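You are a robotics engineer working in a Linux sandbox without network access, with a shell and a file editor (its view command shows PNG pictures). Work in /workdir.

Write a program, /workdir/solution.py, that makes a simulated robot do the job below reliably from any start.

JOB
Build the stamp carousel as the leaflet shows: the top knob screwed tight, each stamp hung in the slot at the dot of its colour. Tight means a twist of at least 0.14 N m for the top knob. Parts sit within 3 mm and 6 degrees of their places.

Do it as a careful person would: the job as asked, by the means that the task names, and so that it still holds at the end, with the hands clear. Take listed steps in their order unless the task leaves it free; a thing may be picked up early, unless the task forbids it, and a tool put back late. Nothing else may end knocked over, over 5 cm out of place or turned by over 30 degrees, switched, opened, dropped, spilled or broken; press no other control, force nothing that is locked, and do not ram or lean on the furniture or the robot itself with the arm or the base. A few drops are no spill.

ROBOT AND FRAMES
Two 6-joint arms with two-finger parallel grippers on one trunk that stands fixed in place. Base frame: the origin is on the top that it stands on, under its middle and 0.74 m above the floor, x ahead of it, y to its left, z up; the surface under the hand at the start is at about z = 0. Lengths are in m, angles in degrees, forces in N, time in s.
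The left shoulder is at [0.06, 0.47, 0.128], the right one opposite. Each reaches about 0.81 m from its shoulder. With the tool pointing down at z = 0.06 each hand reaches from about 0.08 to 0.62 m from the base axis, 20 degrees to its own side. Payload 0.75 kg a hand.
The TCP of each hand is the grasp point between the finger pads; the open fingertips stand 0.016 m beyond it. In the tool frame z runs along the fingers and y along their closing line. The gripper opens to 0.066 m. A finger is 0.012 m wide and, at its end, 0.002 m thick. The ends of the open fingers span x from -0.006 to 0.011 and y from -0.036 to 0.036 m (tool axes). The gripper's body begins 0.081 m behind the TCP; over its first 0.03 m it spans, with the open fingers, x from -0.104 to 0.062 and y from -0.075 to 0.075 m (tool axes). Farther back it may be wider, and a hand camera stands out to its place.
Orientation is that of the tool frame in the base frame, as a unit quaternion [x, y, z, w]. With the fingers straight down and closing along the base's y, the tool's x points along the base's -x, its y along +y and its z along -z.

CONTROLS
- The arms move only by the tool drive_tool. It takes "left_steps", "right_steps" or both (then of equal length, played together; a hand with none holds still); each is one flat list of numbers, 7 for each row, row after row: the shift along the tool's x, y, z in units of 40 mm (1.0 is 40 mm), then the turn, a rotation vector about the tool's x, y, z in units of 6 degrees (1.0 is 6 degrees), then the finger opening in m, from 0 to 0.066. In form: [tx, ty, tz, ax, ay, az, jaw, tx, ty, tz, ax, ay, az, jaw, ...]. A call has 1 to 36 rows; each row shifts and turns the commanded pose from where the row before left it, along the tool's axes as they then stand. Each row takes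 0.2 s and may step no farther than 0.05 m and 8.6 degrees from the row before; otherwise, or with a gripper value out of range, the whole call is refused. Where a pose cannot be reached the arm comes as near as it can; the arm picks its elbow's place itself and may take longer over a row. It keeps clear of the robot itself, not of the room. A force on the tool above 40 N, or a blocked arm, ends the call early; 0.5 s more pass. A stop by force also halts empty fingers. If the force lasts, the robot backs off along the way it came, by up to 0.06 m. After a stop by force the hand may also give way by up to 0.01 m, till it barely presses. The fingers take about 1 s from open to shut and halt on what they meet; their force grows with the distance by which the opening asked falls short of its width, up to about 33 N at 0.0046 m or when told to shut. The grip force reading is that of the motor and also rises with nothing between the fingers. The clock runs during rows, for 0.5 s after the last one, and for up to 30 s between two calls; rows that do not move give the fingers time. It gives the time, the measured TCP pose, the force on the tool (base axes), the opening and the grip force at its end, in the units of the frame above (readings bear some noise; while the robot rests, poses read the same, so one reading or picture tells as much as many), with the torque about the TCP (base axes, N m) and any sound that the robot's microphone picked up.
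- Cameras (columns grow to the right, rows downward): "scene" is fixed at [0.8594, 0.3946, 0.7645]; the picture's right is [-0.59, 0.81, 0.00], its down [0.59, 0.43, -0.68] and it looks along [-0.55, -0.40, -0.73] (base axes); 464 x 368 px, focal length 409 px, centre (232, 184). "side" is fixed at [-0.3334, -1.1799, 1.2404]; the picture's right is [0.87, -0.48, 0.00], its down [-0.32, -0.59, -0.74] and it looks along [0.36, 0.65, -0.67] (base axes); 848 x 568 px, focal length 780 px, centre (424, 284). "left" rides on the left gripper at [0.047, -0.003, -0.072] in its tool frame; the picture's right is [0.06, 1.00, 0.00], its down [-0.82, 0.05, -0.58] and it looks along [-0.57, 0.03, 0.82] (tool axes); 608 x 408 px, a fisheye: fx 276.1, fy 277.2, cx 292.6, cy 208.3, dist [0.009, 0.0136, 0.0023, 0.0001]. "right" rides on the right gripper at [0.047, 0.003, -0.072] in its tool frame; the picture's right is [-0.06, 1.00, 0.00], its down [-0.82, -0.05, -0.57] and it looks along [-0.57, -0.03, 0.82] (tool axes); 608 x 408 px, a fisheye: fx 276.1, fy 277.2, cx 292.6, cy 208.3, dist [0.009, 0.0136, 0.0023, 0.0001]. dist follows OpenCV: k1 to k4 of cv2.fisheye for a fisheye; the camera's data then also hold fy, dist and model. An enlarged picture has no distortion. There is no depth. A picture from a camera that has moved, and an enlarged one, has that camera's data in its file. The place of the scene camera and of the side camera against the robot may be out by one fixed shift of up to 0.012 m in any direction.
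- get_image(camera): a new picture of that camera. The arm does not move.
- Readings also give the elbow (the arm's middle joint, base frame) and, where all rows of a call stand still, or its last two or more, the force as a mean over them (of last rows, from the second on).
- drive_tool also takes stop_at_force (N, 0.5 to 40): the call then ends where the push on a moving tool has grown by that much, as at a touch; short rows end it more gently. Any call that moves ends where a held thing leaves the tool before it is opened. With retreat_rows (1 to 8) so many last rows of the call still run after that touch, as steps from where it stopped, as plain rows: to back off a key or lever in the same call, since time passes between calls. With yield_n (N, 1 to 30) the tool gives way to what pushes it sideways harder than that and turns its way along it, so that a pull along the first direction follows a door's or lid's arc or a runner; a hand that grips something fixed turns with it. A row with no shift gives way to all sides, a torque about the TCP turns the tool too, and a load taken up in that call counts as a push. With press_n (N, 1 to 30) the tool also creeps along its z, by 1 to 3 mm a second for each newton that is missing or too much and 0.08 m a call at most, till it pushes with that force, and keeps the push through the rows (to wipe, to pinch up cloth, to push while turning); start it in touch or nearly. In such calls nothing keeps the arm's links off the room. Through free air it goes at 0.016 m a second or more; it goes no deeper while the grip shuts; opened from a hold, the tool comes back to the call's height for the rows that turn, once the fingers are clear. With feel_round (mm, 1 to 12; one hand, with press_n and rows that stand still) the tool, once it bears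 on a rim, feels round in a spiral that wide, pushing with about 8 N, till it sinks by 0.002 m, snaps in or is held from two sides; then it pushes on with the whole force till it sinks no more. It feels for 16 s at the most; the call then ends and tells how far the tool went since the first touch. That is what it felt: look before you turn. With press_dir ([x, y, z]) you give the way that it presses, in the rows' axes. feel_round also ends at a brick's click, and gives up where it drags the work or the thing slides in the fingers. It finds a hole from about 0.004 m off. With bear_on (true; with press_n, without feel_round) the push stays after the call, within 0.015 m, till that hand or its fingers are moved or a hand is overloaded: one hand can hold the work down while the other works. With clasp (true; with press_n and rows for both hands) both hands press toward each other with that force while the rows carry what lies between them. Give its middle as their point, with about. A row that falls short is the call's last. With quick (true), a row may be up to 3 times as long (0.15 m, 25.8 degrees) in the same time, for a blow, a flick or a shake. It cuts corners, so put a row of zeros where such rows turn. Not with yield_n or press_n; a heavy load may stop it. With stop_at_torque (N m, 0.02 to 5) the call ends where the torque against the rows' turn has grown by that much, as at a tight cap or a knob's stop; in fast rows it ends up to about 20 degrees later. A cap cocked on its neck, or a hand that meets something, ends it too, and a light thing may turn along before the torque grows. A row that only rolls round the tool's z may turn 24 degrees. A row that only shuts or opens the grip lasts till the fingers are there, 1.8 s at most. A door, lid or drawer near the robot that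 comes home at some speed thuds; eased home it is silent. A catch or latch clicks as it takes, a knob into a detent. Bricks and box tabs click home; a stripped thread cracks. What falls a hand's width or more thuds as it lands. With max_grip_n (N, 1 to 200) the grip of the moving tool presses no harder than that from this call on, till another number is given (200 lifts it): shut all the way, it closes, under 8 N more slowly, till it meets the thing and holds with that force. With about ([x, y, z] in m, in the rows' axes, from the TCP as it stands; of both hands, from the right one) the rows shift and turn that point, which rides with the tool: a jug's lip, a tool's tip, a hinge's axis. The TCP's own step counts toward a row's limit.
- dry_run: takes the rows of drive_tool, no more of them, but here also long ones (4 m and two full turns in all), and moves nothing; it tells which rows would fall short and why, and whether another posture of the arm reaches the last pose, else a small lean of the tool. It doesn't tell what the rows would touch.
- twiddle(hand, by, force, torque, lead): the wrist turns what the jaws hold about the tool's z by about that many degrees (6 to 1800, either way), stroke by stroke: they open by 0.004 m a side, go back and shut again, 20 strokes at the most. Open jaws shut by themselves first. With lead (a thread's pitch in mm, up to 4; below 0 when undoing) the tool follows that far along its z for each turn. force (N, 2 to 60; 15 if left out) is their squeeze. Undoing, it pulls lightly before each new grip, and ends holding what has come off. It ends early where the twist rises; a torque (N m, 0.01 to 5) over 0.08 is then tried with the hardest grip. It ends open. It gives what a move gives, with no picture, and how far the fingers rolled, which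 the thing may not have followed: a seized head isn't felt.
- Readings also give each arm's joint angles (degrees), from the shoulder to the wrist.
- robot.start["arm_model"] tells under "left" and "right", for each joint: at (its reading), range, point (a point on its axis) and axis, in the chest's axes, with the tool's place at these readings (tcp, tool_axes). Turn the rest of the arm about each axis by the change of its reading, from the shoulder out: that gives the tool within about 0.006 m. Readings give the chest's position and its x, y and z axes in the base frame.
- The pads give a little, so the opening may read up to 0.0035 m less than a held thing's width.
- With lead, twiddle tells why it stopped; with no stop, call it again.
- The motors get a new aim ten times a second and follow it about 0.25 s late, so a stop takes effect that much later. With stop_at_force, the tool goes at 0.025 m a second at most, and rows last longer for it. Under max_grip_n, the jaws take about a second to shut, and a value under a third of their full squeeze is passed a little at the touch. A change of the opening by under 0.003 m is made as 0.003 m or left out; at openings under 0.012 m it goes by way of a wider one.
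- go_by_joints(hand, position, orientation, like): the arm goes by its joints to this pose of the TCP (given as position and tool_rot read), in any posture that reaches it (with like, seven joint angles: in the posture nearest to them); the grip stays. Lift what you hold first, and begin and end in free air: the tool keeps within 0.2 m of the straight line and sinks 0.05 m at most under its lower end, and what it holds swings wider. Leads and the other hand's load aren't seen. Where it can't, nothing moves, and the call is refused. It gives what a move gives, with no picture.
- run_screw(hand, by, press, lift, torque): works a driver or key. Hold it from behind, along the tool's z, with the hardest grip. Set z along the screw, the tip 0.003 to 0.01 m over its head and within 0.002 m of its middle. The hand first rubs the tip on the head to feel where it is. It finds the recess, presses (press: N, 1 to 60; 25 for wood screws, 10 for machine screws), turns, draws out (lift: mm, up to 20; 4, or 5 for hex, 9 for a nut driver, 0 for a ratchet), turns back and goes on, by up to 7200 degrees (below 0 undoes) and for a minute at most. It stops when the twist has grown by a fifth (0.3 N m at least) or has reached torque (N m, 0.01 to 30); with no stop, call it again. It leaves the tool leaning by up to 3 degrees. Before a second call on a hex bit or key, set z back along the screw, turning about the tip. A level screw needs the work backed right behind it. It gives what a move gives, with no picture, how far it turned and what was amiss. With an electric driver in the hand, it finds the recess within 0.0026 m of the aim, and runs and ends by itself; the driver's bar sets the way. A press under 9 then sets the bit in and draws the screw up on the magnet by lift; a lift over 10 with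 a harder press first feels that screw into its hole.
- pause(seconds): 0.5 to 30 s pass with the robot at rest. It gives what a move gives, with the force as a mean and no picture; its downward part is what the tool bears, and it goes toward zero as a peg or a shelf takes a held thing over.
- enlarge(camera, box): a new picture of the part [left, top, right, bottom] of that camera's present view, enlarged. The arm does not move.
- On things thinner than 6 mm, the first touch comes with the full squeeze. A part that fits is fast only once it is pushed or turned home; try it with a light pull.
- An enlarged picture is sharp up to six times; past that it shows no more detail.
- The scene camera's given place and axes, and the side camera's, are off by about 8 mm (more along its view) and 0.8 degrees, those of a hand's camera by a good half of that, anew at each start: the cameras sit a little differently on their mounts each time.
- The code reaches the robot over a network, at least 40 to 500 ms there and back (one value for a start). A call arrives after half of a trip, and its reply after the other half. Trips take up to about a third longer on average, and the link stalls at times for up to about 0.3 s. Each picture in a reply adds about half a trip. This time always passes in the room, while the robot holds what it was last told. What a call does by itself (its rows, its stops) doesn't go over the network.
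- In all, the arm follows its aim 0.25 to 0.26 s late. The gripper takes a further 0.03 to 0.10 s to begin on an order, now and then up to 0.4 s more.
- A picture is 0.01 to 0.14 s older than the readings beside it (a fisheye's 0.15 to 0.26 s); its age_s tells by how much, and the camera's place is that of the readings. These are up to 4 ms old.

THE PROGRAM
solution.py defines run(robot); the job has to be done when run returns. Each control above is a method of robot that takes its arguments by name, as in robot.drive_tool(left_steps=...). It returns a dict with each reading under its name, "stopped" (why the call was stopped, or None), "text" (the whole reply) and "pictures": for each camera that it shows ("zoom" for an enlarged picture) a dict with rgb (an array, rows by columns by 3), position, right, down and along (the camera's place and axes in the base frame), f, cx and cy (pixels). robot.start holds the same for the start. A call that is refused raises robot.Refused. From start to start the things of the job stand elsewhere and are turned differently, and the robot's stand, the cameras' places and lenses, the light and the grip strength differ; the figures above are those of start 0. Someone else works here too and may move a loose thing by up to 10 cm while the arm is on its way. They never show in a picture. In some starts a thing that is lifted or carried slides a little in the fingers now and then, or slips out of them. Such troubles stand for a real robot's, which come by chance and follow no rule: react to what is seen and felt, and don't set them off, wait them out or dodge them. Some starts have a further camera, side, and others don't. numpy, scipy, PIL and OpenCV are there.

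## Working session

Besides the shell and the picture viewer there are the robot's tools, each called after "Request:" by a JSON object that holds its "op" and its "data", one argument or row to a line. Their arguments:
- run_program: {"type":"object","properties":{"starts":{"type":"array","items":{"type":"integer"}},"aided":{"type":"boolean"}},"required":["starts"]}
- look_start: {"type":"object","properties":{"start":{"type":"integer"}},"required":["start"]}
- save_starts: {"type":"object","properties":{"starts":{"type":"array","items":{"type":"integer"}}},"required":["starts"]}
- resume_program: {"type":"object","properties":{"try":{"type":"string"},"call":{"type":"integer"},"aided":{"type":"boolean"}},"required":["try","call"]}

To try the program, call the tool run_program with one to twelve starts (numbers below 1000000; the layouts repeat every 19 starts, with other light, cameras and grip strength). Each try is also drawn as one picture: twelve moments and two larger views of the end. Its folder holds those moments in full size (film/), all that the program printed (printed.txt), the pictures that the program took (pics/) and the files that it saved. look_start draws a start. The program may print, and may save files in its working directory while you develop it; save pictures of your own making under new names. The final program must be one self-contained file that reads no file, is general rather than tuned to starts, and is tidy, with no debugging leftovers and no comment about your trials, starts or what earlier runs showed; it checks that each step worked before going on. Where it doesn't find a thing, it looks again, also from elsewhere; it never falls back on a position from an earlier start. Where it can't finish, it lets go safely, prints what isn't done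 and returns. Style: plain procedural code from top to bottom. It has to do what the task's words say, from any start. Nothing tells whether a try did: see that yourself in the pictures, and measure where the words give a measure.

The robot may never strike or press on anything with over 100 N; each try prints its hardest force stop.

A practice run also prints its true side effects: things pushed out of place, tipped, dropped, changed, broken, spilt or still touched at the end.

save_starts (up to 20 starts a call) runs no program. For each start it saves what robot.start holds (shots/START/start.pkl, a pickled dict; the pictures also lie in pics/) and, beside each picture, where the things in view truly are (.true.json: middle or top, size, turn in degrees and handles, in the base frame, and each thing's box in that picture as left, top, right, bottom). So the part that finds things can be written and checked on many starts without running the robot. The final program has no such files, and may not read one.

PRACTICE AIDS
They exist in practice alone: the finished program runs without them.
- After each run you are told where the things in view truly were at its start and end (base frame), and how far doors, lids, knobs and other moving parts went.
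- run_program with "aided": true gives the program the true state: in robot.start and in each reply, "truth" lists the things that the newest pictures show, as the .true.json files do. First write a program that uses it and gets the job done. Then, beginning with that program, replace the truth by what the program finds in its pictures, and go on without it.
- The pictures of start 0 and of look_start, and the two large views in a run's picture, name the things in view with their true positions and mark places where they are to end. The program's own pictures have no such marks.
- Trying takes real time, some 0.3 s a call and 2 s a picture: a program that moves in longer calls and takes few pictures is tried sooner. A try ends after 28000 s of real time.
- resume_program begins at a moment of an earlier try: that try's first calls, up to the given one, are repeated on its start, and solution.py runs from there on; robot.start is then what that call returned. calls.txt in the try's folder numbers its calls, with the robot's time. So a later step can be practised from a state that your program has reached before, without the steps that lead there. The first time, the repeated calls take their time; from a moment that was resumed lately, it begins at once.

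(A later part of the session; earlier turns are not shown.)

```bash
cd /workdir && sed -n 1700,2210p solution.py
```

```text
    if not measure_load(robot, hand):
        raise Trouble('the %s sits badly in the fingers' % title(ARMS[hand]['load']))


def grasp(robot, name, grip, tool):
    """Takes hold of a thing, unless it turns out to lie otherwise than it seemed. Tells whether it did."""
    hand, part, _ = grip
    arm = ARMS[hand]
    park(robot, other_hand(hand))
    arm.update(part=part, jaw=opening_for(part), busy=True)
    ARMS[other_hand(hand)]['busy'] = False
    if not approach(robot, hand, name, tool):
        return False
    held = inverse(tool_now(hand)) @ WORLD[name]
    set_jaw(robot, hand, 0.0)
    arm.update(load=name, source=WORLD.pop(name), held=pose(-EY * apply(held, EZ * GRIPS[part][0])) @ held)
    if not still_held(hand):
        let_go(robot, hand)
        raise Trouble('the fingers missed the ' + title(name))
    return True


def grasp_from_above(robot, name, most_lean):
    """Takes a part that is on the carousel, and returns the hand."""
    ways = ways_to_hold(name, WORLD[name], [EZ * 0.008])
    grip = cheapest(ways, {grip: way for grip, way in ways.items() if abs(grip[2]) <= most_lean})[1]
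    if grip is None or not grasp(robot, name, grip, ways[grip][1]):
        raise Trouble('the %s cannot be taken where it is' % title(name))
    return grip[0]


def back_off(robot, hand):
    set_jaw(robot, hand, opening_for(ARMS[hand]['part']))
    slide(robot, hand, tool_now(hand) @ pose(-EZ * STAND_OFF), 0.025)


def let_go(robot, hand):
    arm = ARMS[hand]
    WORLD[arm['load']] = frame_of(arm['load'])
    arm.update(load=None, way_out=None)
    back_off(robot, hand)


def aligned(hand, tool, frame):
    """The pose nearest to this one in which the tool holds its load along the frame's axis, at its origin."""
    load = tool @ ARMS[hand]['held']
    return pose(frame[:3, 3]) @ turn(np.cross(load[:3, 2], frame[:3, 2])) @ pose(-load[:3, 3]) @ tool


def put_down(robot, hand, rest):
    arm = ARMS[hand]
    tool = best_pose(hand, arm['load'], arm['part'], rest, arm['held'])[1]
    if tool is None:
        raise Trouble('the %s cannot be put down in this grip' % title(arm['load']))
    travel(robot, hand, pose(LIFT) @ tool)
    measure_load(robot, hand)
    tool = aligned(hand, tool, rest)
    slide(robot, hand, pose(EZ * 0.005) @ tool)
    slide(robot, hand, pose(-EZ * 0.7 * MM) @ tool, learn=False)
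    let_go(robot, hand)


def bring(robot, name):
    """Takes the part, by as many new grips as it needs, and returns the hand that holds it ready."""
    for _ in range(8):
        grip, tool, rest = next_carry(name)
        hand = grip[0]
        if grasp(robot, name, grip, tool):
            slide(robot, hand, pose(LIFT) @ tool_now(hand))
            check_load(robot, hand)
            if rest is None:
                return hand
            put_down(robot, hand, rest)
    raise Trouble('the %s does not come into a good grip' % title(name))


# ---------------------------------------------------------------- the steps of the leaflet

STROKE = 280 * DEG
TIGHT, WRIST_FRICTION = 0.14, 0.07  # N m


def spot_cost(spot):
    """How ill a spot suits the carousel: both hands should reach it, with room all round for hanging stamps."""
    names = [name for name in WORLD if name != 'foot' and name not in FITTED and name not in BOARDS]
    way = np.linspace(WORLD['foot'][:3, 3], spot, 12)
    gaps = np.minimum(distances(way + EZ * 0.01, names) - 0.01, [off_board(point) for point in way])
    around = min(distances(spot + np.outer([0.02, 0.06, 0.1], EZ), names))
    right, left = (np.linalg.norm((spot - shoulder(hand))[:2]) for hand in ('right', 'left'))
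    shortfalls = np.array([0.12 - around, 0.228 - np.linalg.norm(spot), right - 0.465, 0.7 * (left - 0.545)])
    return np.inf if gaps.min() < min(gaps[0], 0.07) else np.linalg.norm(np.maximum(shortfalls, 0))


def set_foot(robot):
    """Slides the foot, with most of its weight taken, to where both hands can work on it."""
    spots = [np.array([x, y, 0]) for x in np.arange(0.18, 0.36, 0.005) for y in np.arange(-0.12, 0.08, 0.005)]
    spot = min(spots, key=lambda spot: spot_cost(spot) + 0.01 * np.linalg.norm(spot - WORLD['foot'][:3, 3]))
    if spot_cost(WORLD['foot'][:3, 3]) <= spot_cost(spot) + 0.012:
        return
    ways = ways_to_hold('foot', WORLD['foot'])
    grip = cheapest(ways, ways_to_hold('foot', pose(spot)))[1]
    if grip is None:
        return
    if not grasp(robot, 'foot', grip, ways[grip][1]):
        raise Trouble('the foot has moved')
    hand = grip[0]
    start = tool_now(hand)
    end = pose(spot - frame_of('foot')[:3, 3]) @ start
    for tool in (pose(EZ * 0.016) @ start, pose(EZ * 0.016) @ end, end):
        slide(robot, hand, tool, 0.008, learn=False)
    let_go(robot, hand)
    move_carousel(WORLD['foot'][:3, 3])
    check_carousel(robot, hand)


def rod_lookouts(hand, over):
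    """Two tool poses near this one from which the rod's tip shows past the load and the fingers, at a wide angle."""
    arm, spheres, spots = ARMS[hand], carried_spheres(hand), []
    view = dict(arm['lens'], hand=hand, q=arm['q'], width=arm['width'])
    place_camera(view)
    view['clear'] = cv2.erode(without(view, [arm['load']])['clear'], np.ones((17, 17), np.uint8))
    for gap in (0.018, 0.03, 0.045, 0.065):
        for shift in ring(HULLS[arm['load']][:, 0].max() + gap, -0.045 * (arm['load'] == 'plate'), 48)[0]:
            q, view['camera'] = joints_for(hand, pose(shift) @ over), pose(shift) @ over @ arm['mount']
            sight = unit(apply(WORLD['foot'], EZ * ROD_TIP) - view['camera'][:3, 3])
            can_rise = joints_for(hand, pose((*shift[:2], 0.015)) @ over) is not None
            if q is not None and can_rise and sight @ view['camera'][:3, 2] > 0.55 and \
                    shown_edges(view, 'tip', WORLD['foot'])[3] == 1 and room(hand, q, spheres, WORLD) > 0.01:
                cramped = max(0, 1 - room(hand, q, spheres, all_but('foot', *FITTED)) / 0.05)
                spots.append((shift, sight, np.linalg.norm(shift) + 0.03 * strain(q) + 0.2 * cramped))
    if len(spots) < 2:
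        raise Trouble('the rod cannot be seen past the ' + arm['load'])

    def cost(pair):
        shifts, sights, efforts = zip(*pair)
        return 0.06 / (np.linalg.norm(np.cross(*sights)) + 0.01) + 0.4 * np.linalg.norm(sum(shifts)) + sum(efforts)

    tools = [pose(shift) @ over for shift, _, _ in min(combinations(spots, 2), key=cost)]
    return sorted(tools, key=lambda tool: np.linalg.norm((tool - tool_now(hand))[:3, 3]))


def find_rod(robot, hand, over):
    """Looks at the rod's tip from two sides and returns where it is."""
    views = []
    for tool in rod_lookouts(hand, over):
        travel(robot, hand, tool)
        view = look_closely(robot, hand, apply(WORLD['foot'], EZ * 0.16), 0.018)
        views.append(without(view, [ARMS[hand]['load']]))
    fits = [fit('tip', pose(shift) @ WORLD['foot'], views, (3, 3, 2), 0.01, (*NARROW, 0.4, 0.3))
            for shift in np.vstack([np.zeros(3), np.eye(3), -np.eye(3)]) * 2 * MM]
    frame = max(fits, key=lambda frame: quality('tip', frame, views))
    if quality('tip', frame, views) < 0.5:
        raise Trouble('the rod is not where it was')
    move_carousel(frame[:3, 3])
    return apply(frame, EZ * ROD_TIP)


def hover_over_rod(robot, hand):
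    """Brings the load over the rod, and returns the tool's pose there and the rod's tip."""
    arm = ARMS[hand]
    tool = threading_pose(hand, arm['load'], arm['held'])[1]
    if tool is None:
        raise Trouble('the %s cannot be fitted in this grip' % arm['load'])
    tip = pose(find_rod(robot, hand, aligned(hand, tool, pose(apply(WORLD['foot'], EZ * (ROD_TIP + 0.02))))))
    travel(robot, hand, pose(EZ * 0.016) @ aligned(hand, tool, tip))
    check_load(robot, hand)
    slide(robot, hand, pose(EZ * 0.008) @ aligned(hand, tool, tip))
    arm['way_out'] = pose(EZ * 0.02) @ aligned(hand, tool, tip)
    return tool, tip


def load_height(hand):
    return frame_of(ARMS[hand]['load'])[2, 3]


def catch_rod(robot, hand, tool, tip):
    """Lowers the load until its bore takes the rod; where it sits on the tip, it is tried again a little aside."""
    for aside in [np.zeros(3)] * 2 + list(ring(1.2 * MM, 0, 7)[0][[0, 3, 6, 2, 5, 1, 4]]):
        settle(robot, hand, pose(aside + EZ * 0.003) @ aligned(hand, tool, tip), 0.8 * MM)
        slide(robot, hand, pose(aside - EZ * 0.007) @ aligned(hand, tool, tip), 0.004, learn=False)
        check_load(robot, hand)
        if load_height(hand) < tip[2, 3] - 0.0032:
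            return
        slide(robot, hand, pose(aside + EZ * 0.007) @ aligned(hand, tool, tip), learn=False)
    raise Trouble('the %s does not go over the rod' % ARMS[hand]['load'])


def lower_on_rod(robot, hand, tool, tip, height, enough):
    """Lowers the load along the rod toward a height, until it is low enough.

    Where it catches, the hand feels round; where it is wedged, it is eased up and set straight."""
    arm = ARMS[hand]
    for _ in range(5):
        path = straight_path(hand, tool_now(hand), aligned(hand, tool, pose((*tip[:2, 3], height))), 0.006)
        if load_height(hand) < enough or path is None:
            break
        if follow(robot, hand, path, False, stop_at_force=14)['stopped']:
            aim_is_lost(hand)
        check_load(robot, hand)
        caught_at = load_height(hand)
        if caught_at < enough:
            break
        send(robot, hand, [arm['aim']] * 3, press_n=5, feel_round=2, press_dir=(-tool_now(hand)[2, :3]).tolist())
        synchronise(robot, hand)
        check_load(robot, hand)
        if load_height(hand) < min(caught_at - 0.008, THREAD_END - 0.003):
            tip[:2, 3] = frame_of(arm['load'])[:2, 3]
        elif load_height(hand) >= enough:
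            settle(robot, hand, aligned(hand, tool, pose((*tip[:2, 3], load_height(hand) + 0.003))), 0.8 * MM)
    if load_height(hand) >= enough:
        raise Trouble('the %s sticks on the rod' % arm['load'])


def inspect(robot, hand, name):
    """Looks at a part that has been let go on the carousel, and counts it as fitted if it is in its place."""
    if name != 'plate':
        check_carousel(robot, hand)
    note_part(name, [look_at(robot, hand, name, WORLD[name])])


def thread_on(robot, name):
    """Slips a part over the rod and lowers it onto the one below."""
    hand = bring(robot, name)
    tool, tip = hover_over_rod(robot, hand)
    catch_rod(robot, hand, tool, tip)
    lower_on_rod(robot, hand, tool, tip, THREAD_END - 0.008, THREAD_END - 0.0025)
    lower_on_rod(robot, hand, tool, tip, SEATS[name] - 0.002, SEATS[name] + 0.006)
    let_go(robot, hand)
    inspect(robot, hand, name)


def roll(robot, hand, angle, pace, **options):
    """Turns the tool about its own z, by about pace a row."""
    arm, count = ARMS[hand], int(abs(angle) / pace) + 1
    row = [0, 0, 0, 0, 0, angle / count / (6 * DEG), arm['jaw']]
    reply = robot.drive_tool(**{hand + '_steps': row * count}, **options)
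    take_readings(reply, hand)
    arm['order'] = arm['order'] - np.eye(6)[5] * SIDE[hand] * angle
    arm['aim'] = arm['aim'] @ turn(EZ * angle)
    if reply['stopped']:
        synchronise(robot, hand)
    return reply


def stroke_left(hand):
    """How far the wrist can still turn clockwise."""
    return STROKE / 2 + SIDE[hand] * ARMS[hand]['q'][5]


def find_knob(robot, hand):
    """Measures where the knob stands on the rod."""
    view = look_at(robot, hand, 'knob', WORLD['knob'])
    frame = fit('knob', level(WORLD['knob'], WORLD['knob'][2, 3]), [view], (6, 6, 3), 0.3, (*WIDE, 0.5))
    if not recognised('knob', frame, [view]):
        raise Trouble('the knob is not where it was')
    WORLD['knob'] = level(frame, frame[2, 3])
    move_carousel(frame[:3, 3])


def regrip_knob(robot, hand):
    """Winds the open fingers back and shuts them on the knob, right over the rod and bearing lightly on it."""
    set_jaw(robot, hand, opening_for('knob'))
    roll(robot, hand, stroke_left(hand) - STROKE, 23 * DEG)
    find_knob(robot, hand)
    ARMS[hand]['held'] = hold('knob', 0)
    goal = aligned(hand, tool_now(hand), WORLD['knob'])
    for _ in range(8):
        if np.all(np.abs((inverse(goal) @ tool_now(hand))[:3, 3]) < np.array([0.6, 1.0, 2.0]) * MM):
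            break
        slide(robot, hand, goal)
    set_jaw(robot, hand, 0.0)
    if not still_held(hand):
        raise Trouble('the fingers missed the knob')
    slide(robot, hand, pose(-EZ * 0.003) @ tool_now(hand), learn=False)


def tighten(robot, hand):
    """Runs the knob down stroke by stroke and then twists it tight."""
    for _ in range(16):
        resists = roll(robot, hand, stroke_left(hand), 8 * DEG, stop_at_torque=0.1)['stopped']
        regrip_knob(robot, hand)
        if resists and WORLD['knob'][2, 3] < SEATS['knob'] + 2 * MM:
            twist = 0
            for _ in range(9):
                twist = max(twist, roll(robot, hand, 5 * DEG, DEG)[hand + '_torque'][2])
                if twist > TIGHT + 2 * WRIST_FRICTION:
                    break
            if twist > TIGHT + WRIST_FRICTION:
                return
    raise Trouble('the knob does not come tight')


def screw_on(robot, name):
    """Sets the knob on the rod, unless it is there already, and screws it tight."""
    if is_on_carousel(name):
        hand = grasp_from_above(robot, name, 0)
    else:
        hand = bring(robot, name)
        catch_rod(robot, hand, *hover_over_rod(robot, hand))
    WORLD[name] = frame_of(name)
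    ARMS[hand].update(load=None, way_out=None)
    tighten(robot, hand)
    FITTED.append(name)
    back_off(robot, hand)
    check_carousel(robot, hand)


def along_slot(hand, tool, slot, out, rise):
    """The tool's pose that holds the stamp so far outside and above the place in a slot."""
    place = place_of(slot)
    return pose(place[:3, 0] * out + EZ * rise) @ aligned(hand, tool, place)


def look_in_slot(robot, hand, slot):
    """Measures the plate and the held stamp, of which only the head shows while its neck is in a slot."""
    arm = ARMS[hand]
    view = load_view(robot, hand)
    held = fit('head', arm['held'], [view], (2, 0.7, 2), 0.3, (*NARROW, 0.5))
    if edge_support(view, 'head', held)[0] < 0.5:
        raise Trouble('the %s stamp has slipped in the fingers' % arm['load'])
    arm['held'] = held
    check_carousel(robot, hand)
    arm['way_out'] = along_slot(hand, tool_now(hand), slot, SLOT_RUN, SLOT_RISE)


def enter_slot(robot, hand, slot):
    """Brings the held stamp's neck into a slot."""
    arm = ARMS[hand]
    tool = hanging_pose(hand, arm['load'], place_of(slot), arm['held'])[1]
    if tool is None:
        raise Trouble('the %s stamp cannot be hung in this grip' % arm['load'])
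    travel(robot, hand, along_slot(hand, tool, slot, SLOT_RUN, SLOT_RISE))
    check_load(robot, hand)
    check_carousel(robot, hand)
    outer, near, inner = (along_slot(hand, tool, slot, out, SLOT_RISE) for out in (SLOT_RUN, 0.028, 0.004))
    if np.linalg.norm((outer - tool_now(hand))[:3, 3]) > 0.02:
        raise Trouble('the carousel has moved')
    arm['way_out'] = outer
    slide(robot, hand, near, 0.007)
    slide(robot, hand, inner, 0.007, learn=False)


def turn_plate(robot, hand, angle):
    """Turns the plate by the neck of the held stamp."""
    if angle != 0:
        spins = [WORLD['foot'] @ turn(EZ * angle * f) @ inverse(WORLD['foot'])
                 for f in eased(4 + int(abs(angle) / (3 * DEG)))]
        path = [joints_for(hand, spin @ tool_now(hand)) for spin in spins]
        if any(q is None for q in path):
            raise Trouble('the %s hand cannot turn the plate' % hand)
        run_path(robot, hand, path, False)
        WORLD['plate'], ARMS[hand]['way_out'] = spins[-1] @ WORLD['plate'], spins[-1] @ ARMS[hand]['way_out']
        move_carousel(WORLD['foot'][:3, 3])


def leave(robot, hand):
    """Takes the load back out of the carousel."""
    if ARMS[hand]['way_out'] is not None:
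        slide(robot, hand, ARMS[hand]['way_out'], learn=False)
        ARMS[hand]['way_out'] = None


def reach_slot(robot, hand, name):
    """Brings the held stamp's neck into its slot. A slot that is not handy is turned nearer by way of another."""
    for _ in range(7):
        _, slot, angle = next_turn(hand, name, ARMS[hand]['held'])
        enter_slot(robot, hand, slot)
        turn_plate(robot, hand, angle)
        if slot == name:
            return
        look_in_slot(robot, hand, slot)
        leave(robot, hand)
    raise Trouble('the plate does not turn')


def hang(robot, name):
    """Hangs a stamp in the slot at its dot. One that hangs badly is set right."""
    if is_on_carousel(name):
        hand = grasp_from_above(robot, name, 45 * DEG)
        ARMS[hand]['way_out'] = along_slot(hand, tool_now(hand), name, SLOT_RUN, SLOT_RISE)
        slide(robot, hand, pose(EZ * 0.006) @ tool_now(hand), learn=False)
    else:
        hand = bring(robot, name)
        reach_slot(robot, hand, name)
    for _ in range(4):
        look_in_slot(robot, hand, name)
        if (inverse(place_of(name)) @ frame_of(name) @ pose(EZ * HEAD_UNDERSIDE))[0, 3] < 0.7 * MM:
            break
        slide(robot, hand, along_slot(hand, tool_now(hand), name, -1.2 * MM, 0.005), 0.007, learn=False)
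    slide(robot, hand, along_slot(hand, tool_now(hand), name, -0.8 * MM, -0.5 * MM), 0.007, learn=False)
    let_go(robot, hand)
    inspect(robot, hand, name)


# ---------------------------------------------------------------- the job

ATTEMPTS = 7


def lower_and_let_go(robot, hand):
    """Lowers the load right where it is, until it bears on something."""
    tool = tool_now(hand)
    path = straight_path(hand, tool, pose(-EZ * apply(tool, carried_spheres(hand)[:, :3])[:, 2].min()) @ tool, 0.01)
    if path and follow(robot, hand, path, False, stop_at_force=14)['stopped']:
        aim_is_lost(hand)
    let_go(robot, hand)


def set_aside(robot, hand):
    """Puts the load down on the nearest free spot that its grip allows, or where it came from."""
    arm = ARMS[hand]
    name = arm['load']
    if name != 'foot':
        measure_load(robot, hand)
        spots = sorted(free_spots(name), key=lambda spot: np.linalg.norm(spot - tool_now(hand)[:3, 3]))
        rests = [pose(spot) for spot in spots] + [arm['source']]
        if name != 'plate':
            rests += [lying_at(name, spot, heading) for spot in spots[:4] for heading in np.arange(8) * 45 * DEG]
        for rest in rests:
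            tool = best_pose(hand, name, arm['part'], rest, arm['held'])[1]
            if tool is not None and route(hand, pose(LIFT) @ tool):
                put_down(robot, hand, rest)
                return
    lower_and_let_go(robot, hand)


def free_hands(robot):
    """Backs out of the work, puts down what is held and takes both hands out of the way."""
    for hand, arm in ARMS.items():
        if arm['load'] and not still_held(hand):
            arm.update(load=None, way_out=None)
        if arm['jaw'] == 0 and not arm['load']:
            set_jaw(robot, hand, opening_for(arm['part']))
            slide(robot, hand, raised(hand, tool_now(hand), tool_now(hand)[2, 3] + 0.03))
        leave(robot, hand)
        if arm['load']:
            set_aside(robot, hand)
        park(robot, hand)


def view_from_above(robot, hand):
    """A picture of the whole carousel, placed by its plate, or None."""
    park(robot, other_hand(hand))
    ARMS[hand]['jaw'] = OPEN
    outward = unit((WORLD['foot'][:3, 3] - shoulder(hand)) * [1, 1, 0])
    for back, height, pitch in ((0.075, 0.27, 15), (0.1, 0.25, 8), (0.13, 0.24, 0), (0.17, 0.24, -8)):
        path = route(hand, pointing_down(apply(WORLD['foot'], EZ * height) - back * outward,
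                                         np.arctan2(outward[1], outward[0]), pitch * DEG))
        if path:
            run_path(robot, hand, path, True)
            view = look_closely(robot, hand, WORLD['plate'][:3, 3], 0.095)
            plate = locate_carousel(WORLD['plate'], [view])
            if plate is not None:
                return without(dict(view, camera=WORLD['plate'] @ inverse(plate) @ view['camera']), ['dish', 'knob'])
    return None


def check_stamps(robot):
    """Looks down on the carousel from both sides; a stamp that has left its place no longer counts as fitted."""
    unchecked = [name for name in STAMPS if name in FITTED]
    for hand in sorted(SIDE, key=lambda hand: not ARMS[hand]['busy']):
        view = view_from_above(robot, hand) if unchecked else None
        for name in [name for name in unchecked if view and edge_support(view, 'head', place_of(name))[1] > 0.95]:
            unchecked.remove(name)
            FITTED.remove(name)
            note_part(name, [view])


def carry_out(robot, name):
    """Does the leaflet's step for one part. After a mishap it frees the hands, looks again and starts afresh."""
    step = hang if name in STAMPS else screw_on if name == 'knob' else thread_on
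    for attempt in range(ATTEMPTS):
        try:
            if attempt or name not in WORLD or 'foot' not in WORLD or any(arm['jaw'] == 0 for arm in ARMS.values()):
                free_hands(robot)
                look_again(robot, name, attempt)
            if 'plate' not in FITTED and (attempt or not FITTED) and not is_on_carousel(name):
                set_foot(robot)
            if name not in FITTED:
                step(robot, name)
            if name in FITTED:
                return True
            print('The %s is not in its place yet.' % name)
        except Exception as trouble:
            print('Trying again:', trouble)
    return False


def build(robot):
    raise_hands(robot)
    survey(robot)
    if not all(carry_out(robot, name) for name in STACK):
        return
    hung = STAMPS
    for _ in range(3):
        hung = [name for name in hung if name in FITTED or carry_out(robot, name)]
        if any(arm['jaw'] == 0 for arm in ARMS.values()):
            free_hands(robot)
        check_stamps(robot)
        if all(name in FITTED for name in hung):
            return


def run(robot):
    for stage in (build, free_hands):
        try:
            stage(robot)
        except Exception as trouble:
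            print('Stopped:', trouble)
    undone = [name for name in STACK + STAMPS if name not in FITTED]
    print('Not fitted: ' + ', '.join(undone) if undone else 'The carousel is built.')
```

Request:
{"op": "run_program", "data": {
  "starts": [228,229,230,231,232,233,234,235,236,237]
}}

```text
start 228: the program ran to its end; ended at 432 s after 155 calls; force stops 0; side effects: none; picture: runs/039_start228/film.png
truly, at the start (base frame, m): carousel foot middle [0.365, -0.04, 0.083], turned -90.0 degrees; chrome column middle [0.417, 0.337, 0.038], turned -154.0 degrees; brass bearing middle [0.461, 0.354, 0.005], turned -52.0 degrees; slotted plate middle [0.325, 0.228, 0.02], turned -94.0 degrees; teal collar middle [0.266, 0.345, 0.018], turned -94.0 degrees; clip dish middle [0.389, -0.438, 0.018], turned -134.0 degrees; round stamp middle [0.4, -0.25, 0.04], turned -90.0 degrees; round stamp middle [0.3, -0.336, 0.04], turned 42.0 degrees; round stamp middle [0.4, -0.366, 0.04], turned -90.0 degrees; round stamp middle [0.32, -0.192, 0.04], turned -90.0 degrees; round stamp middle [0.223, -0.407, 0.013], turned -67.0 degrees; round stamp middle [0.493, -0.308, 0.013], turned 87.0 degrees; round stamp middle [0.32, -0.25, 0.04], turned -90.0 degrees; round stamp middle [0.4, -0.192, 0.04], turned -90.0 degrees; top knob middle [0.32, -0.438, 0.019], turned 0.0 degrees; stamp board middle [0.355, -0.32, 0.004], turned -90.0 degrees
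truly, at the end (base frame, m): carousel foot middle [0.247, -0.044, 0.083], turned -92.0 degrees; chrome column middle [0.421, 0.391, 0.016], turned 171.0 degrees; brass bearing middle [0.461, 0.354, 0.005], turned -52.0 degrees; slotted plate middle [0.325, 0.228, 0.02], turned -94.0 degrees; teal collar middle [0.266, 0.345, 0.018], turned -94.0 degrees; clip dish middle [0.389, -0.438, 0.018], turned -134.0 degrees; round stamp middle [0.4, -0.25, 0.04], turned -90.0 degrees; round stamp middle [0.3, -0.336, 0.04], turned 42.0 degrees; round stamp middle [0.4, -0.366, 0.04], turned -90.0 degrees; round stamp middle [0.32, -0.192, 0.04], turned -90.0 degrees; round stamp middle [0.223, -0.407, 0.013], turned -67.0 degrees; round stamp middle [0.493, -0.308, 0.013], turned 87.0 degrees; round stamp middle [0.32, -0.25, 0.04], turned -90.0 degrees; round stamp middle [0.4, -0.192, 0.04], turned -90.0 degrees; top knob middle [0.32, -0.438, 0.019], turned 0.0 degrees; stamp board middle [0.355, -0.32, 0.004], turned -90.0 degrees
Trying again: stopped in row 6 (left hand): the held thing left the tool; the commanded pose is now the measured one
Trying again: there is no way to take the column
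Trying again: there is no way to take the column
Trying again: there is no way to take the column
Trying again: there is no way to take the column
Trying again: there is no way to take the column
Trying again: there is no way to take the column
Not fitted: column, bearing, plate, collar, dish, knob, brown, white, purple, blue, green, yellow, orange, red

start 229: the program ran to its end; ended at 1150 s after 662 calls; force stops 0; side effects: none; picture: runs/039_start229/film.png
truly, at the start (base frame, m): carousel foot middle [0.265, 0.01, 0.083], turned -90.0 degrees; chrome column middle [0.286, 0.317, 0.038], turned -89.0 degrees; brass bearing middle [0.226, 0.316, 0.013], turned -89.0 degrees; slotted plate middle [0.233, 0.203, 0.02], turned -89.0 degrees; teal collar middle [0.166, 0.315, 0.018], turned -89.0 degrees; clip dish middle [0.329, -0.39, 0.018], turned -93.0 degrees; round stamp middle [0.3, -0.2, 0.04], turned -90.0 degrees; round stamp middle [0.22, -0.258, 0.04], turned -90.0 degrees; round stamp middle [0.393, -0.317, 0.013], turned 93.0 degrees; round stamp middle [0.22, -0.142, 0.04], turned -90.0 degrees; round stamp middle [0.212, -0.326, 0.04], turned 88.0 degrees; round stamp middle [0.34, -0.256, 0.04], turned 107.0 degrees; round stamp middle [0.22, -0.2, 0.04], turned -90.0 degrees; round stamp middle [0.3, -0.142, 0.04], turned -90.0 degrees; top knob middle [0.264, -0.386, 0.019], turned -165.0 degrees; leaflet middle [0.474, -0.052, 0.133], turned -91.0 degrees
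truly, at the end (base frame, m): carousel foot middle [0.225, -0.019, 0.083], turned -91.0 degrees; chrome column middle [0.225, -0.019, 0.05], turned -118.0 degrees; brass bearing middle [0.225, -0.019, 0.085], turned -76.0 degrees; slotted plate middle [0.225, -0.019, 0.102], turned -137.0 degrees; teal collar middle [0.225, -0.019, 0.124], turned -140.0 degrees; clip dish middle [0.225, -0.019, 0.144], turned -86.0 degrees; round stamp middle [0.181, -0.062, 0.083], turned -90.0 degrees; round stamp middle [0.224, -0.08, 0.083], turned -56.0 degrees; round stamp middle [0.268, -0.062, 0.083], turned -22.0 degrees; round stamp middle [0.287, -0.021, 0.083], turned 131.0 degrees; round stamp middle [0.269, 0.024, 0.083], turned -88.0 degrees; round stamp middle [0.226, 0.042, 0.083], turned -71.0 degrees; round stamp middle [0.182, 0.027, 0.083], turned 178.0 degrees; round stamp middle [0.164, -0.016, 0.083], turned -157.0 degrees; top knob middle [0.225, -0.019, 0.166], turned -117.0 degrees; stamp board middle [0.255, -0.27, 0.004], turned -90.0 degrees
Trying again: there is no free way for the right hand
Trying again: there is no free way for the right hand
The carousel is built.

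start 230: the program ran to its end; ended at 1267 s after 646 calls; force stops 0; side effects: none; picture: runs/039_start230/film.png
truly, at the start (base frame, m): carousel foot middle [0.365, 0.01, 0.083], turned -90.0 degrees; chrome column middle [0.452, 0.353, 0.01], turned 99.0 degrees; brass bearing middle [0.374, 0.396, 0.011], turned -66.0 degrees; slotted plate middle [0.343, 0.228, 0.02], turned -82.0 degrees; teal collar middle [0.261, 0.33, 0.018], turned -82.0 degrees; clip dish middle [0.448, -0.399, 0.018], turned -139.0 degrees; round stamp middle [0.4, -0.2, 0.04], turned -90.0 degrees; round stamp middle [0.32, -0.258, 0.04], turned -90.0 degrees; round stamp middle [0.428, -0.316, 0.04], turned 124.0 degrees; round stamp middle [0.32, -0.142, 0.04], turned -90.0 degrees; round stamp middle [0.32, -0.316, 0.04], turned -90.0 degrees; round stamp middle [0.438, -0.25, 0.04], turned 134.0 degrees; round stamp middle [0.32, -0.2, 0.04], turned -90.0 degrees; round stamp middle [0.4, -0.142, 0.04], turned -90.0 degrees; top knob middle [0.325, -0.372, 0.019], turned 60.0 degrees; carousel parts board middle [0.332, 0.259, 0.004], turned -82.0 degrees
truly, at the end (base frame, m): carousel foot middle [0.23, -0.037, 0.083], turned -90.0 degrees; chrome column middle [0.23, -0.037, 0.05], turned 9.0 degrees; brass bearing middle [0.23, -0.037, 0.085], turned 154.0 degrees; slotted plate middle [0.23, -0.036, 0.102], turned -130.0 degrees; teal collar middle [0.23, -0.037, 0.124], turned -135.0 degrees; clip dish middle [0.23, -0.037, 0.144], turned -105.0 degrees; round stamp middle [0.191, -0.085, 0.083], turned -80.0 degrees; round stamp middle [0.234, -0.097, 0.083], turned -36.0 degrees; round stamp middle [0.277, -0.075, 0.083], turned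 -117.0 degrees; round stamp middle [0.293, -0.032, 0.083], turned 49.0 degrees; round stamp middle [0.269, 0.01, 0.083], turned 106.0 degrees; round stamp middle [0.223, 0.025, 0.083], turned 13.0 degrees; round stamp middle [0.182, 0.005, 0.083], turned -172.0 degrees; round stamp middle [0.169, -0.04, 0.083], turned -131.0 degrees; top knob middle [0.23, -0.037, 0.166], turned 67.0 degrees; stamp board middle [0.355, -0.27, 0.004], turned -90.0 degrees
Trying again: there is no free way for the right hand
The carousel is built.

start 231: the program ran to its end; ended at 1066 s after 581 calls; force stops 0; side effects: none; picture: runs/039_start231/film.png
truly, at the start (base frame, m): carousel foot middle [0.365, 0.01, 0.083], turned -90.0 degrees; chrome column middle [0.418, 0.372, 0.038], turned 144.0 degrees; brass bearing middle [0.352, 0.355, 0.013], turned -93.0 degrees; slotted plate middle [0.353, 0.242, 0.02], turned -93.0 degrees; teal collar middle [0.292, 0.358, 0.018], turned -93.0 degrees; clip dish middle [0.4, -0.388, 0.018], turned -90.0 degrees; round stamp middle [0.4, -0.2, 0.04], turned -90.0 degrees; round stamp middle [0.32, -0.258, 0.04], turned -90.0 degrees; round stamp middle [0.371, -0.312, 0.04], turned -94.0 degrees; round stamp middle [0.32, -0.142, 0.04], turned -90.0 degrees; round stamp middle [0.32, -0.316, 0.04], turned -90.0 degrees; round stamp middle [0.504, -0.27, 0.013], turned 92.0 degrees; round stamp middle [0.32, -0.2, 0.04], turned -90.0 degrees; round stamp middle [0.4, -0.142, 0.04], turned -90.0 degrees; top knob middle [0.339, -0.377, 0.019], turned 44.0 degrees; stamp board middle [0.355, -0.27, 0.004], turned -90.0 degrees
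truly, at the end (base frame, m): carousel foot middle [0.228, -0.039, 0.083], turned -96.0 degrees; chrome column middle [0.229, -0.039, 0.05], turned 77.0 degrees; slotted plate middle [0.229, -0.039, 0.102], turned -133.0 degrees; teal collar middle [0.229, -0.039, 0.124], turned -145.0 degrees; clip dish middle [0.229, -0.039, 0.144], turned -11.0 degrees; round stamp middle [0.188, -0.084, 0.083], turned -82.0 degrees; round stamp middle [0.232, -0.1, 0.083], turned -41.0 degrees; round stamp middle [0.274, -0.081, 0.083], turned 11.0 degrees; round stamp middle [0.292, -0.038, 0.083], turned 36.0 degrees; round stamp middle [0.273, 0.006, 0.083], turned 101.0 degrees; round stamp middle [0.228, 0.024, 0.083], turned 104.0 degrees; round stamp middle [0.184, 0.005, 0.083], turned -179.0 degrees; round stamp middle [0.167, -0.04, 0.083], turned -138.0 degrees; top knob middle [0.228, -0.039, 0.166], turned 49.0 degrees; carousel parts board middle [0.348, 0.275, 0.004], turned -93.0 degrees; stamp board middle [0.355, -0.27, 0.004], turned -90.0 degrees
The carousel is built.

start 232: the program ran to its end; ended at 1019 s after 569 calls; force stops 0; side effects: none; picture: runs/039_start232/film.png
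truly, at the start (base frame, m): carousel foot middle [0.365, 0.01, 0.083], turned -90.0 degrees; chrome column middle [0.4, 0.351, 0.038], turned 49.0 degrees; brass bearing middle [0.353, 0.329, 0.013], turned -93.0 degrees; slotted plate middle [0.353, 0.216, 0.02], turned -93.0 degrees; teal collar middle [0.293, 0.333, 0.018], turned -93.0 degrees; clip dish middle [0.449, -0.383, 0.017], turned -173.0 degrees; round stamp middle [0.4, -0.2, 0.04], turned -90.0 degrees; round stamp middle [0.273, -0.247, 0.04], turned -19.0 degrees; round stamp middle [0.4, -0.316, 0.04], turned -90.0 degrees; round stamp middle [0.32, -0.142, 0.04], turned -90.0 degrees; round stamp middle [0.228, -0.396, 0.032], turned -30.0 degrees; round stamp middle [0.4, -0.258, 0.04], turned -90.0 degrees; round stamp middle [0.32, -0.2, 0.04], turned -90.0 degrees; round stamp middle [0.4, -0.142, 0.04], turned -90.0 degrees; top knob middle [0.374, -0.401, 0.019], turned 19.0 degrees; stamp board middle [0.355, -0.27, 0.004], turned -90.0 degrees
truly, at the end (base frame, m): carousel foot middle [0.235, -0.047, 0.083], turned -103.0 degrees; chrome column middle [0.235, -0.047, 0.05], turned -16.0 degrees; brass bearing middle [0.235, -0.048, 0.085], turned -88.0 degrees; slotted plate middle [0.235, -0.047, 0.102], turned -138.0 degrees; teal collar middle [0.235, -0.047, 0.124], turned -162.0 degrees; clip dish middle [0.235, -0.047, 0.144], turned -121.0 degrees; round stamp middle [0.19, -0.088, 0.083], turned -90.0 degrees; round stamp middle [0.232, -0.108, 0.083], turned 27.0 degrees; round stamp middle [0.276, -0.093, 0.083], turned 14.0 degrees; round stamp middle [0.298, -0.051, 0.083], turned 98.0 degrees; round stamp middle [0.283, -0.005, 0.083], turned 162.0 degrees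; round stamp middle [0.238, 0.014, 0.083], turned 145.0 degrees; round stamp middle [0.194, -0.003, 0.083], turned 167.0 degrees; round stamp middle [0.174, -0.043, 0.083], turned -140.0 degrees; top knob middle [0.235, -0.047, 0.166], turned 80.0 degrees; stamp board middle [0.355, -0.27, 0.004], turned -90.0 degrees
The carousel is built.

start 233: the program ran to its end; ended at 1134 s after 568 calls; force stops 0; side effects: none; picture: runs/039_start233/film.png
truly, at the start (base frame, m): carousel foot middle [0.365, 0.01, 0.083], turned -90.0 degrees; chrome column middle [0.404, 0.335, 0.038], turned -10.0 degrees; brass bearing middle [0.461, 0.343, 0.011], turned 151.0 degrees; slotted plate middle [0.339, 0.225, 0.02], turned -100.0 degrees; teal collar middle [0.294, 0.348, 0.018], turned -100.0 degrees; clip dish middle [0.4, -0.388, 0.018], turned -90.0 degrees; round stamp middle [0.4, -0.2, 0.04], turned -90.0 degrees; round stamp middle [0.32, -0.258, 0.04], turned -90.0 degrees; round stamp middle [0.338, -0.306, 0.04], turned -107.0 degrees; round stamp middle [0.32, -0.142, 0.04], turned -90.0 degrees; round stamp middle [0.27, -0.31, 0.04], turned -146.0 degrees; round stamp middle [0.433, -0.269, 0.04], turned 69.0 degrees; round stamp middle [0.32, -0.2, 0.04], turned -90.0 degrees; round stamp middle [0.4, -0.142, 0.04], turned -90.0 degrees; top knob middle [0.32, -0.388, 0.019], turned 0.0 degrees; carousel parts board middle [0.339, 0.259, 0.004], turned -100.0 degrees
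truly, at the end (base frame, m): carousel foot middle [0.236, -0.042, 0.083], turned -96.0 degrees; chrome column middle [0.237, -0.042, 0.05], turned -70.0 degrees; brass bearing middle [0.237, -0.042, 0.085], turned 129.0 degrees; slotted plate middle [0.237, -0.042, 0.102], turned -132.0 degrees; teal collar middle [0.237, -0.042, 0.124], turned -161.0 degrees; clip dish middle [0.237, -0.043, 0.144], turned -54.0 degrees; round stamp middle [0.196, -0.088, 0.083], turned -83.0 degrees; round stamp middle [0.241, -0.103, 0.083], turned -42.0 degrees; round stamp middle [0.283, -0.082, 0.083], turned 7.0 degrees; round stamp middle [0.299, -0.039, 0.083], turned 48.0 degrees; round stamp middle [0.279, 0.004, 0.083], turned 40.0 degrees; round stamp middle [0.234, 0.019, 0.083], turned -44.0 degrees; round stamp middle [0.191, -0.002, 0.083], turned -179.0 degrees; round stamp middle [0.175, -0.045, 0.083], turned -133.0 degrees; top knob middle [0.236, -0.042, 0.166], turned 58.0 degrees; stamp board middle [0.355, -0.27, 0.004], turned -90.0 degrees
The carousel is built.

start 234: the program ran to its end; ended at 1517 s after 779 calls; force stops 0; side effects: none; picture: runs/039_start234/film.png
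truly, at the start (base frame, m): carousel foot middle [0.315, -0.04, 0.083], turned -90.0 degrees; chrome column middle [0.339, 0.304, 0.038], turned -56.0 degrees; brass bearing middle [0.401, 0.278, 0.01], turned 79.0 degrees; slotted plate middle [0.289, 0.156, 0.02], turned -94.0 degrees; teal collar middle [0.192, 0.347, 0.009], turned 12.0 degrees; clip dish middle [0.407, -0.349, 0.016], turned -179.0 degrees; round stamp middle [0.35, -0.25, 0.04], turned -90.0 degrees; round stamp middle [0.219, -0.296, 0.04], turned -150.0 degrees; round stamp middle [0.312, -0.394, 0.04], turned -23.0 degrees; round stamp middle [0.27, -0.192, 0.04], turned -90.0 degrees; round stamp middle [0.252, -0.37, 0.04], turned 96.0 degrees; round stamp middle [0.442, -0.305, 0.013], turned -115.0 degrees; round stamp middle [0.27, -0.25, 0.04], turned -90.0 degrees; round stamp middle [0.35, -0.192, 0.04], turned -90.0 degrees; top knob middle [0.444, -0.452, 0.011], turned -127.0 degrees; stamp board middle [0.305, -0.32, 0.004], turned -90.0 degrees
truly, at the end (base frame, m): carousel foot middle [0.242, -0.051, 0.083], turned -100.0 degrees; chrome column middle [0.243, -0.051, 0.05], turned -68.0 degrees; brass bearing middle [0.243, -0.051, 0.085], turned 40.0 degrees; slotted plate middle [0.242, -0.05, 0.102], turned -136.0 degrees; teal collar middle [0.242, -0.05, 0.124], turned 178.0 degrees; clip dish middle [0.242, -0.05, 0.144], turned -179.0 degrees; round stamp middle [0.197, -0.092, 0.083], turned -77.0 degrees; round stamp middle [0.242, -0.111, 0.083], turned -102.0 degrees; round stamp middle [0.284, -0.094, 0.083], turned 110.0 degrees; round stamp middle [0.304, -0.051, 0.083], turned 42.0 degrees; round stamp middle [0.288, -0.006, 0.083], turned -56.0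 degrees; round stamp middle [0.244, 0.013, 0.083], turned 4.0 degrees; round stamp middle [0.199, -0.004, 0.083], turned 179.0 degrees; round stamp middle [0.181, -0.048, 0.083], turned -136.0 degrees; top knob middle [0.242, -0.051, 0.166], turned 131.0 degrees; stamp board middle [0.305, -0.32, 0.004], turned -90.0 degrees
Trying again: the carousel has moved
Trying again: the carousel has moved
Trying again: the carousel has moved
Trying again: the carousel has moved
The carousel is built.

start 235: the program ran to its end; ended at 1212 s after 612 calls; force stops 0; side effects: none; picture: runs/039_start235/film.png
truly, at the start (base frame, m): carousel foot middle [0.265, -0.04, 0.083], turned -90.0 degrees; chrome column middle [0.299, 0.303, 0.038], turned -92.0 degrees; brass bearing middle [0.32, 0.358, 0.01], turned -89.0 degrees; slotted plate middle [0.24, 0.192, 0.02], turned -92.0 degrees; teal collar middle [0.179, 0.308, 0.018], turned -92.0 degrees; clip dish middle [0.3, -0.438, 0.018], turned -90.0 degrees; round stamp middle [0.3, -0.25, 0.04], turned -90.0 degrees; round stamp middle [0.22, -0.308, 0.04], turned -90.0 degrees; round stamp middle [0.323, -0.379, 0.04], turned 8.0 degrees; round stamp middle [0.22, -0.192, 0.04], turned -90.0 degrees; round stamp middle [0.12, -0.345, 0.013], turned 66.0 degrees; round stamp middle [0.332, -0.31, 0.04], turned -9.0 degrees; round stamp middle [0.22, -0.25, 0.04], turned -90.0 degrees; round stamp middle [0.3, -0.192, 0.04], turned -90.0 degrees; top knob middle [0.22, -0.438, 0.019], turned 0.0 degrees; leaflet middle [0.486, -0.154, 0.133], turned -95.0 degrees
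truly, at the end (base frame, m): carousel foot middle [0.264, -0.038, 0.083], turned -96.0 degrees; chrome column middle [0.265, -0.039, 0.05], turned -141.0 degrees; brass bearing middle [0.265, -0.038, 0.085], turned -69.0 degrees; slotted plate middle [0.265, -0.038, 0.102], turned -135.0 degrees; teal collar middle [0.265, -0.038, 0.124], turned 151.0 degrees; clip dish middle [0.265, -0.039, 0.144], turned -105.0 degrees; round stamp middle [0.221, -0.082, 0.083], turned -87.0 degrees; round stamp middle [0.266, -0.099, 0.083], turned -40.0 degrees; round stamp middle [0.309, -0.081, 0.083], turned 131.0 degrees; round stamp middle [0.327, -0.038, 0.083], turned 32.0 degrees; round stamp middle [0.308, 0.007, 0.083], turned 8.0 degrees; round stamp middle [0.264, 0.024, 0.083], turned -105.0 degrees; round stamp middle [0.221, 0.005, 0.083], turned 173.0 degrees; round stamp middle [0.203, -0.037, 0.083], turned -142.0 degrees; top knob middle [0.264, -0.038, 0.166], turned 52.0 degrees; stamp board middle [0.255, -0.32, 0.004], turned -90.0 degrees
Trying again: the bearing is not where it was
The carousel is built.

start 236: the program ran to its end; ended at 993 s after 565 calls; force stops 0; side effects: none; picture: runs/039_start236/film.png
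truly, at the start (base frame, m): carousel foot middle [0.315, -0.04, 0.083], turned -90.0 degrees; chrome column middle [0.364, 0.311, 0.038], turned -83.0 degrees; brass bearing middle [0.37, 0.361, 0.011], turned 8.0 degrees; slotted plate middle [0.26, 0.218, 0.02], turned -103.0 degrees; teal collar middle [0.219, 0.36, 0.018], turned 150.0 degrees; clip dish middle [0.353, -0.447, 0.018], turned 24.0 degrees; round stamp middle [0.35, -0.25, 0.04], turned -90.0 degrees; round stamp middle [0.27, -0.308, 0.04], turned -90.0 degrees; round stamp middle [0.449, -0.361, 0.013], turned 82.0 degrees; round stamp middle [0.27, -0.192, 0.04], turned -90.0 degrees; round stamp middle [0.27, -0.366, 0.04], turned -90.0 degrees; round stamp middle [0.327, -0.348, 0.04], turned -155.0 degrees; round stamp middle [0.27, -0.25, 0.04], turned -90.0 degrees; round stamp middle [0.35, -0.192, 0.04], turned -90.0 degrees; top knob middle [0.288, -0.44, 0.019], turned 79.0 degrees; leaflet middle [0.555, -0.04, 0.133], turned -90.0 degrees
truly, at the end (base frame, m): carousel foot middle [0.241, -0.044, 0.083], turned -97.0 degrees; chrome column middle [0.241, -0.044, 0.05], turned -101.0 degrees; brass bearing middle [0.241, -0.045, 0.085], turned -131.0 degrees; slotted plate middle [0.241, -0.044, 0.102], turned -138.0 degrees; teal collar middle [0.241, -0.044, 0.124], turned 158.0 degrees; clip dish middle [0.241, -0.044, 0.144], turned 74.0 degrees; round stamp middle [0.197, -0.086, 0.083], turned -88.0 degrees; round stamp middle [0.237, -0.106, 0.083], turned -42.0 degrees; round stamp middle [0.282, -0.09, 0.083], turned 32.0 degrees; round stamp middle [0.304, -0.048, 0.083], turned 32.0 degrees; round stamp middle [0.286, -0.004, 0.083], turned 98.0 degrees; round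 stamp middle [0.244, 0.018, 0.083], turned 84.0 degrees; round stamp middle [0.199, 0.003, 0.083], turned 175.0 degrees; round stamp middle [0.18, -0.04, 0.083], turned -139.0 degrees; top knob middle [0.241, -0.044, 0.166], turned 142.0 degrees; stamp board middle [0.305, -0.32, 0.004], turned -90.0 degrees
The carousel is built.

start 237: the program ran to its end; ended at 974 s after 546 calls; force stops 0; side effects: none; picture: runs/039_start237/film.png
truly, at the start (base frame, m): carousel foot middle [0.315, -0.04, 0.083], turned -90.0 degrees; chrome column middle [0.344, 0.311, 0.038], turned -2.0 degrees; brass bearing middle [0.395, 0.355, 0.005], turned -12.0 degrees; slotted plate middle [0.31, 0.175, 0.02], turned -85.0 degrees; teal collar middle [0.234, 0.282, 0.018], turned -85.0 degrees; clip dish middle [0.332, -0.474, 0.017], turned 106.0 degrees; round stamp middle [0.35, -0.25, 0.04], turned -90.0 degrees; round stamp middle [0.27, -0.308, 0.04], turned -90.0 degrees; round stamp middle [0.315, -0.356, 0.04], turned 178.0 degrees; round stamp middle [0.27, -0.192, 0.04], turned -90.0 degrees; round stamp middle [0.248, -0.381, 0.04], turned -138.0 degrees; round stamp middle [0.394, -0.308, 0.04], turned 38.0 degrees; round stamp middle [0.27, -0.25, 0.04], turned -90.0 degrees; round stamp middle [0.35, -0.192, 0.04], turned -90.0 degrees; top knob middle [0.27, -0.438, 0.019], turned 0.0 degrees; stamp board middle [0.305, -0.32, 0.004], turned -90.0 degrees
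truly, at the end (base frame, m): carousel foot middle [0.238, -0.047, 0.083], turned -91.0 degrees; chrome column middle [0.239, -0.047, 0.05], turned -29.0 degrees; brass bearing middle [0.239, -0.047, 0.085], turned -65.0 degrees; slotted plate middle [0.239, -0.047, 0.102], turned -140.0 degrees; teal collar middle [0.239, -0.047, 0.124], turned -138.0 degrees; clip dish middle [0.239, -0.048, 0.144], turned -139.0 degrees; round stamp middle [0.193, -0.088, 0.083], turned -82.0 degrees; round stamp middle [0.235, -0.109, 0.083], turned -39.0 degrees; round stamp middle [0.278, -0.094, 0.083], turned -72.0 degrees; round stamp middle [0.301, -0.052, 0.083], turned 35.0 degrees; round stamp middle [0.288, -0.007, 0.083], turned 57.0 degrees; round stamp middle [0.245, 0.016, 0.083], turned -82.0 degrees; round stamp middle [0.2, 0.0, 0.083], turned 174.0 degrees; round stamp middle [0.178, -0.041, 0.083], turned -130.0 degrees; top knob middle [0.238, -0.047, 0.166], turned 113.0 degrees; stamp board middle [0.305, -0.32, 0.004], turned -90.0 degrees
The carousel is built.
```

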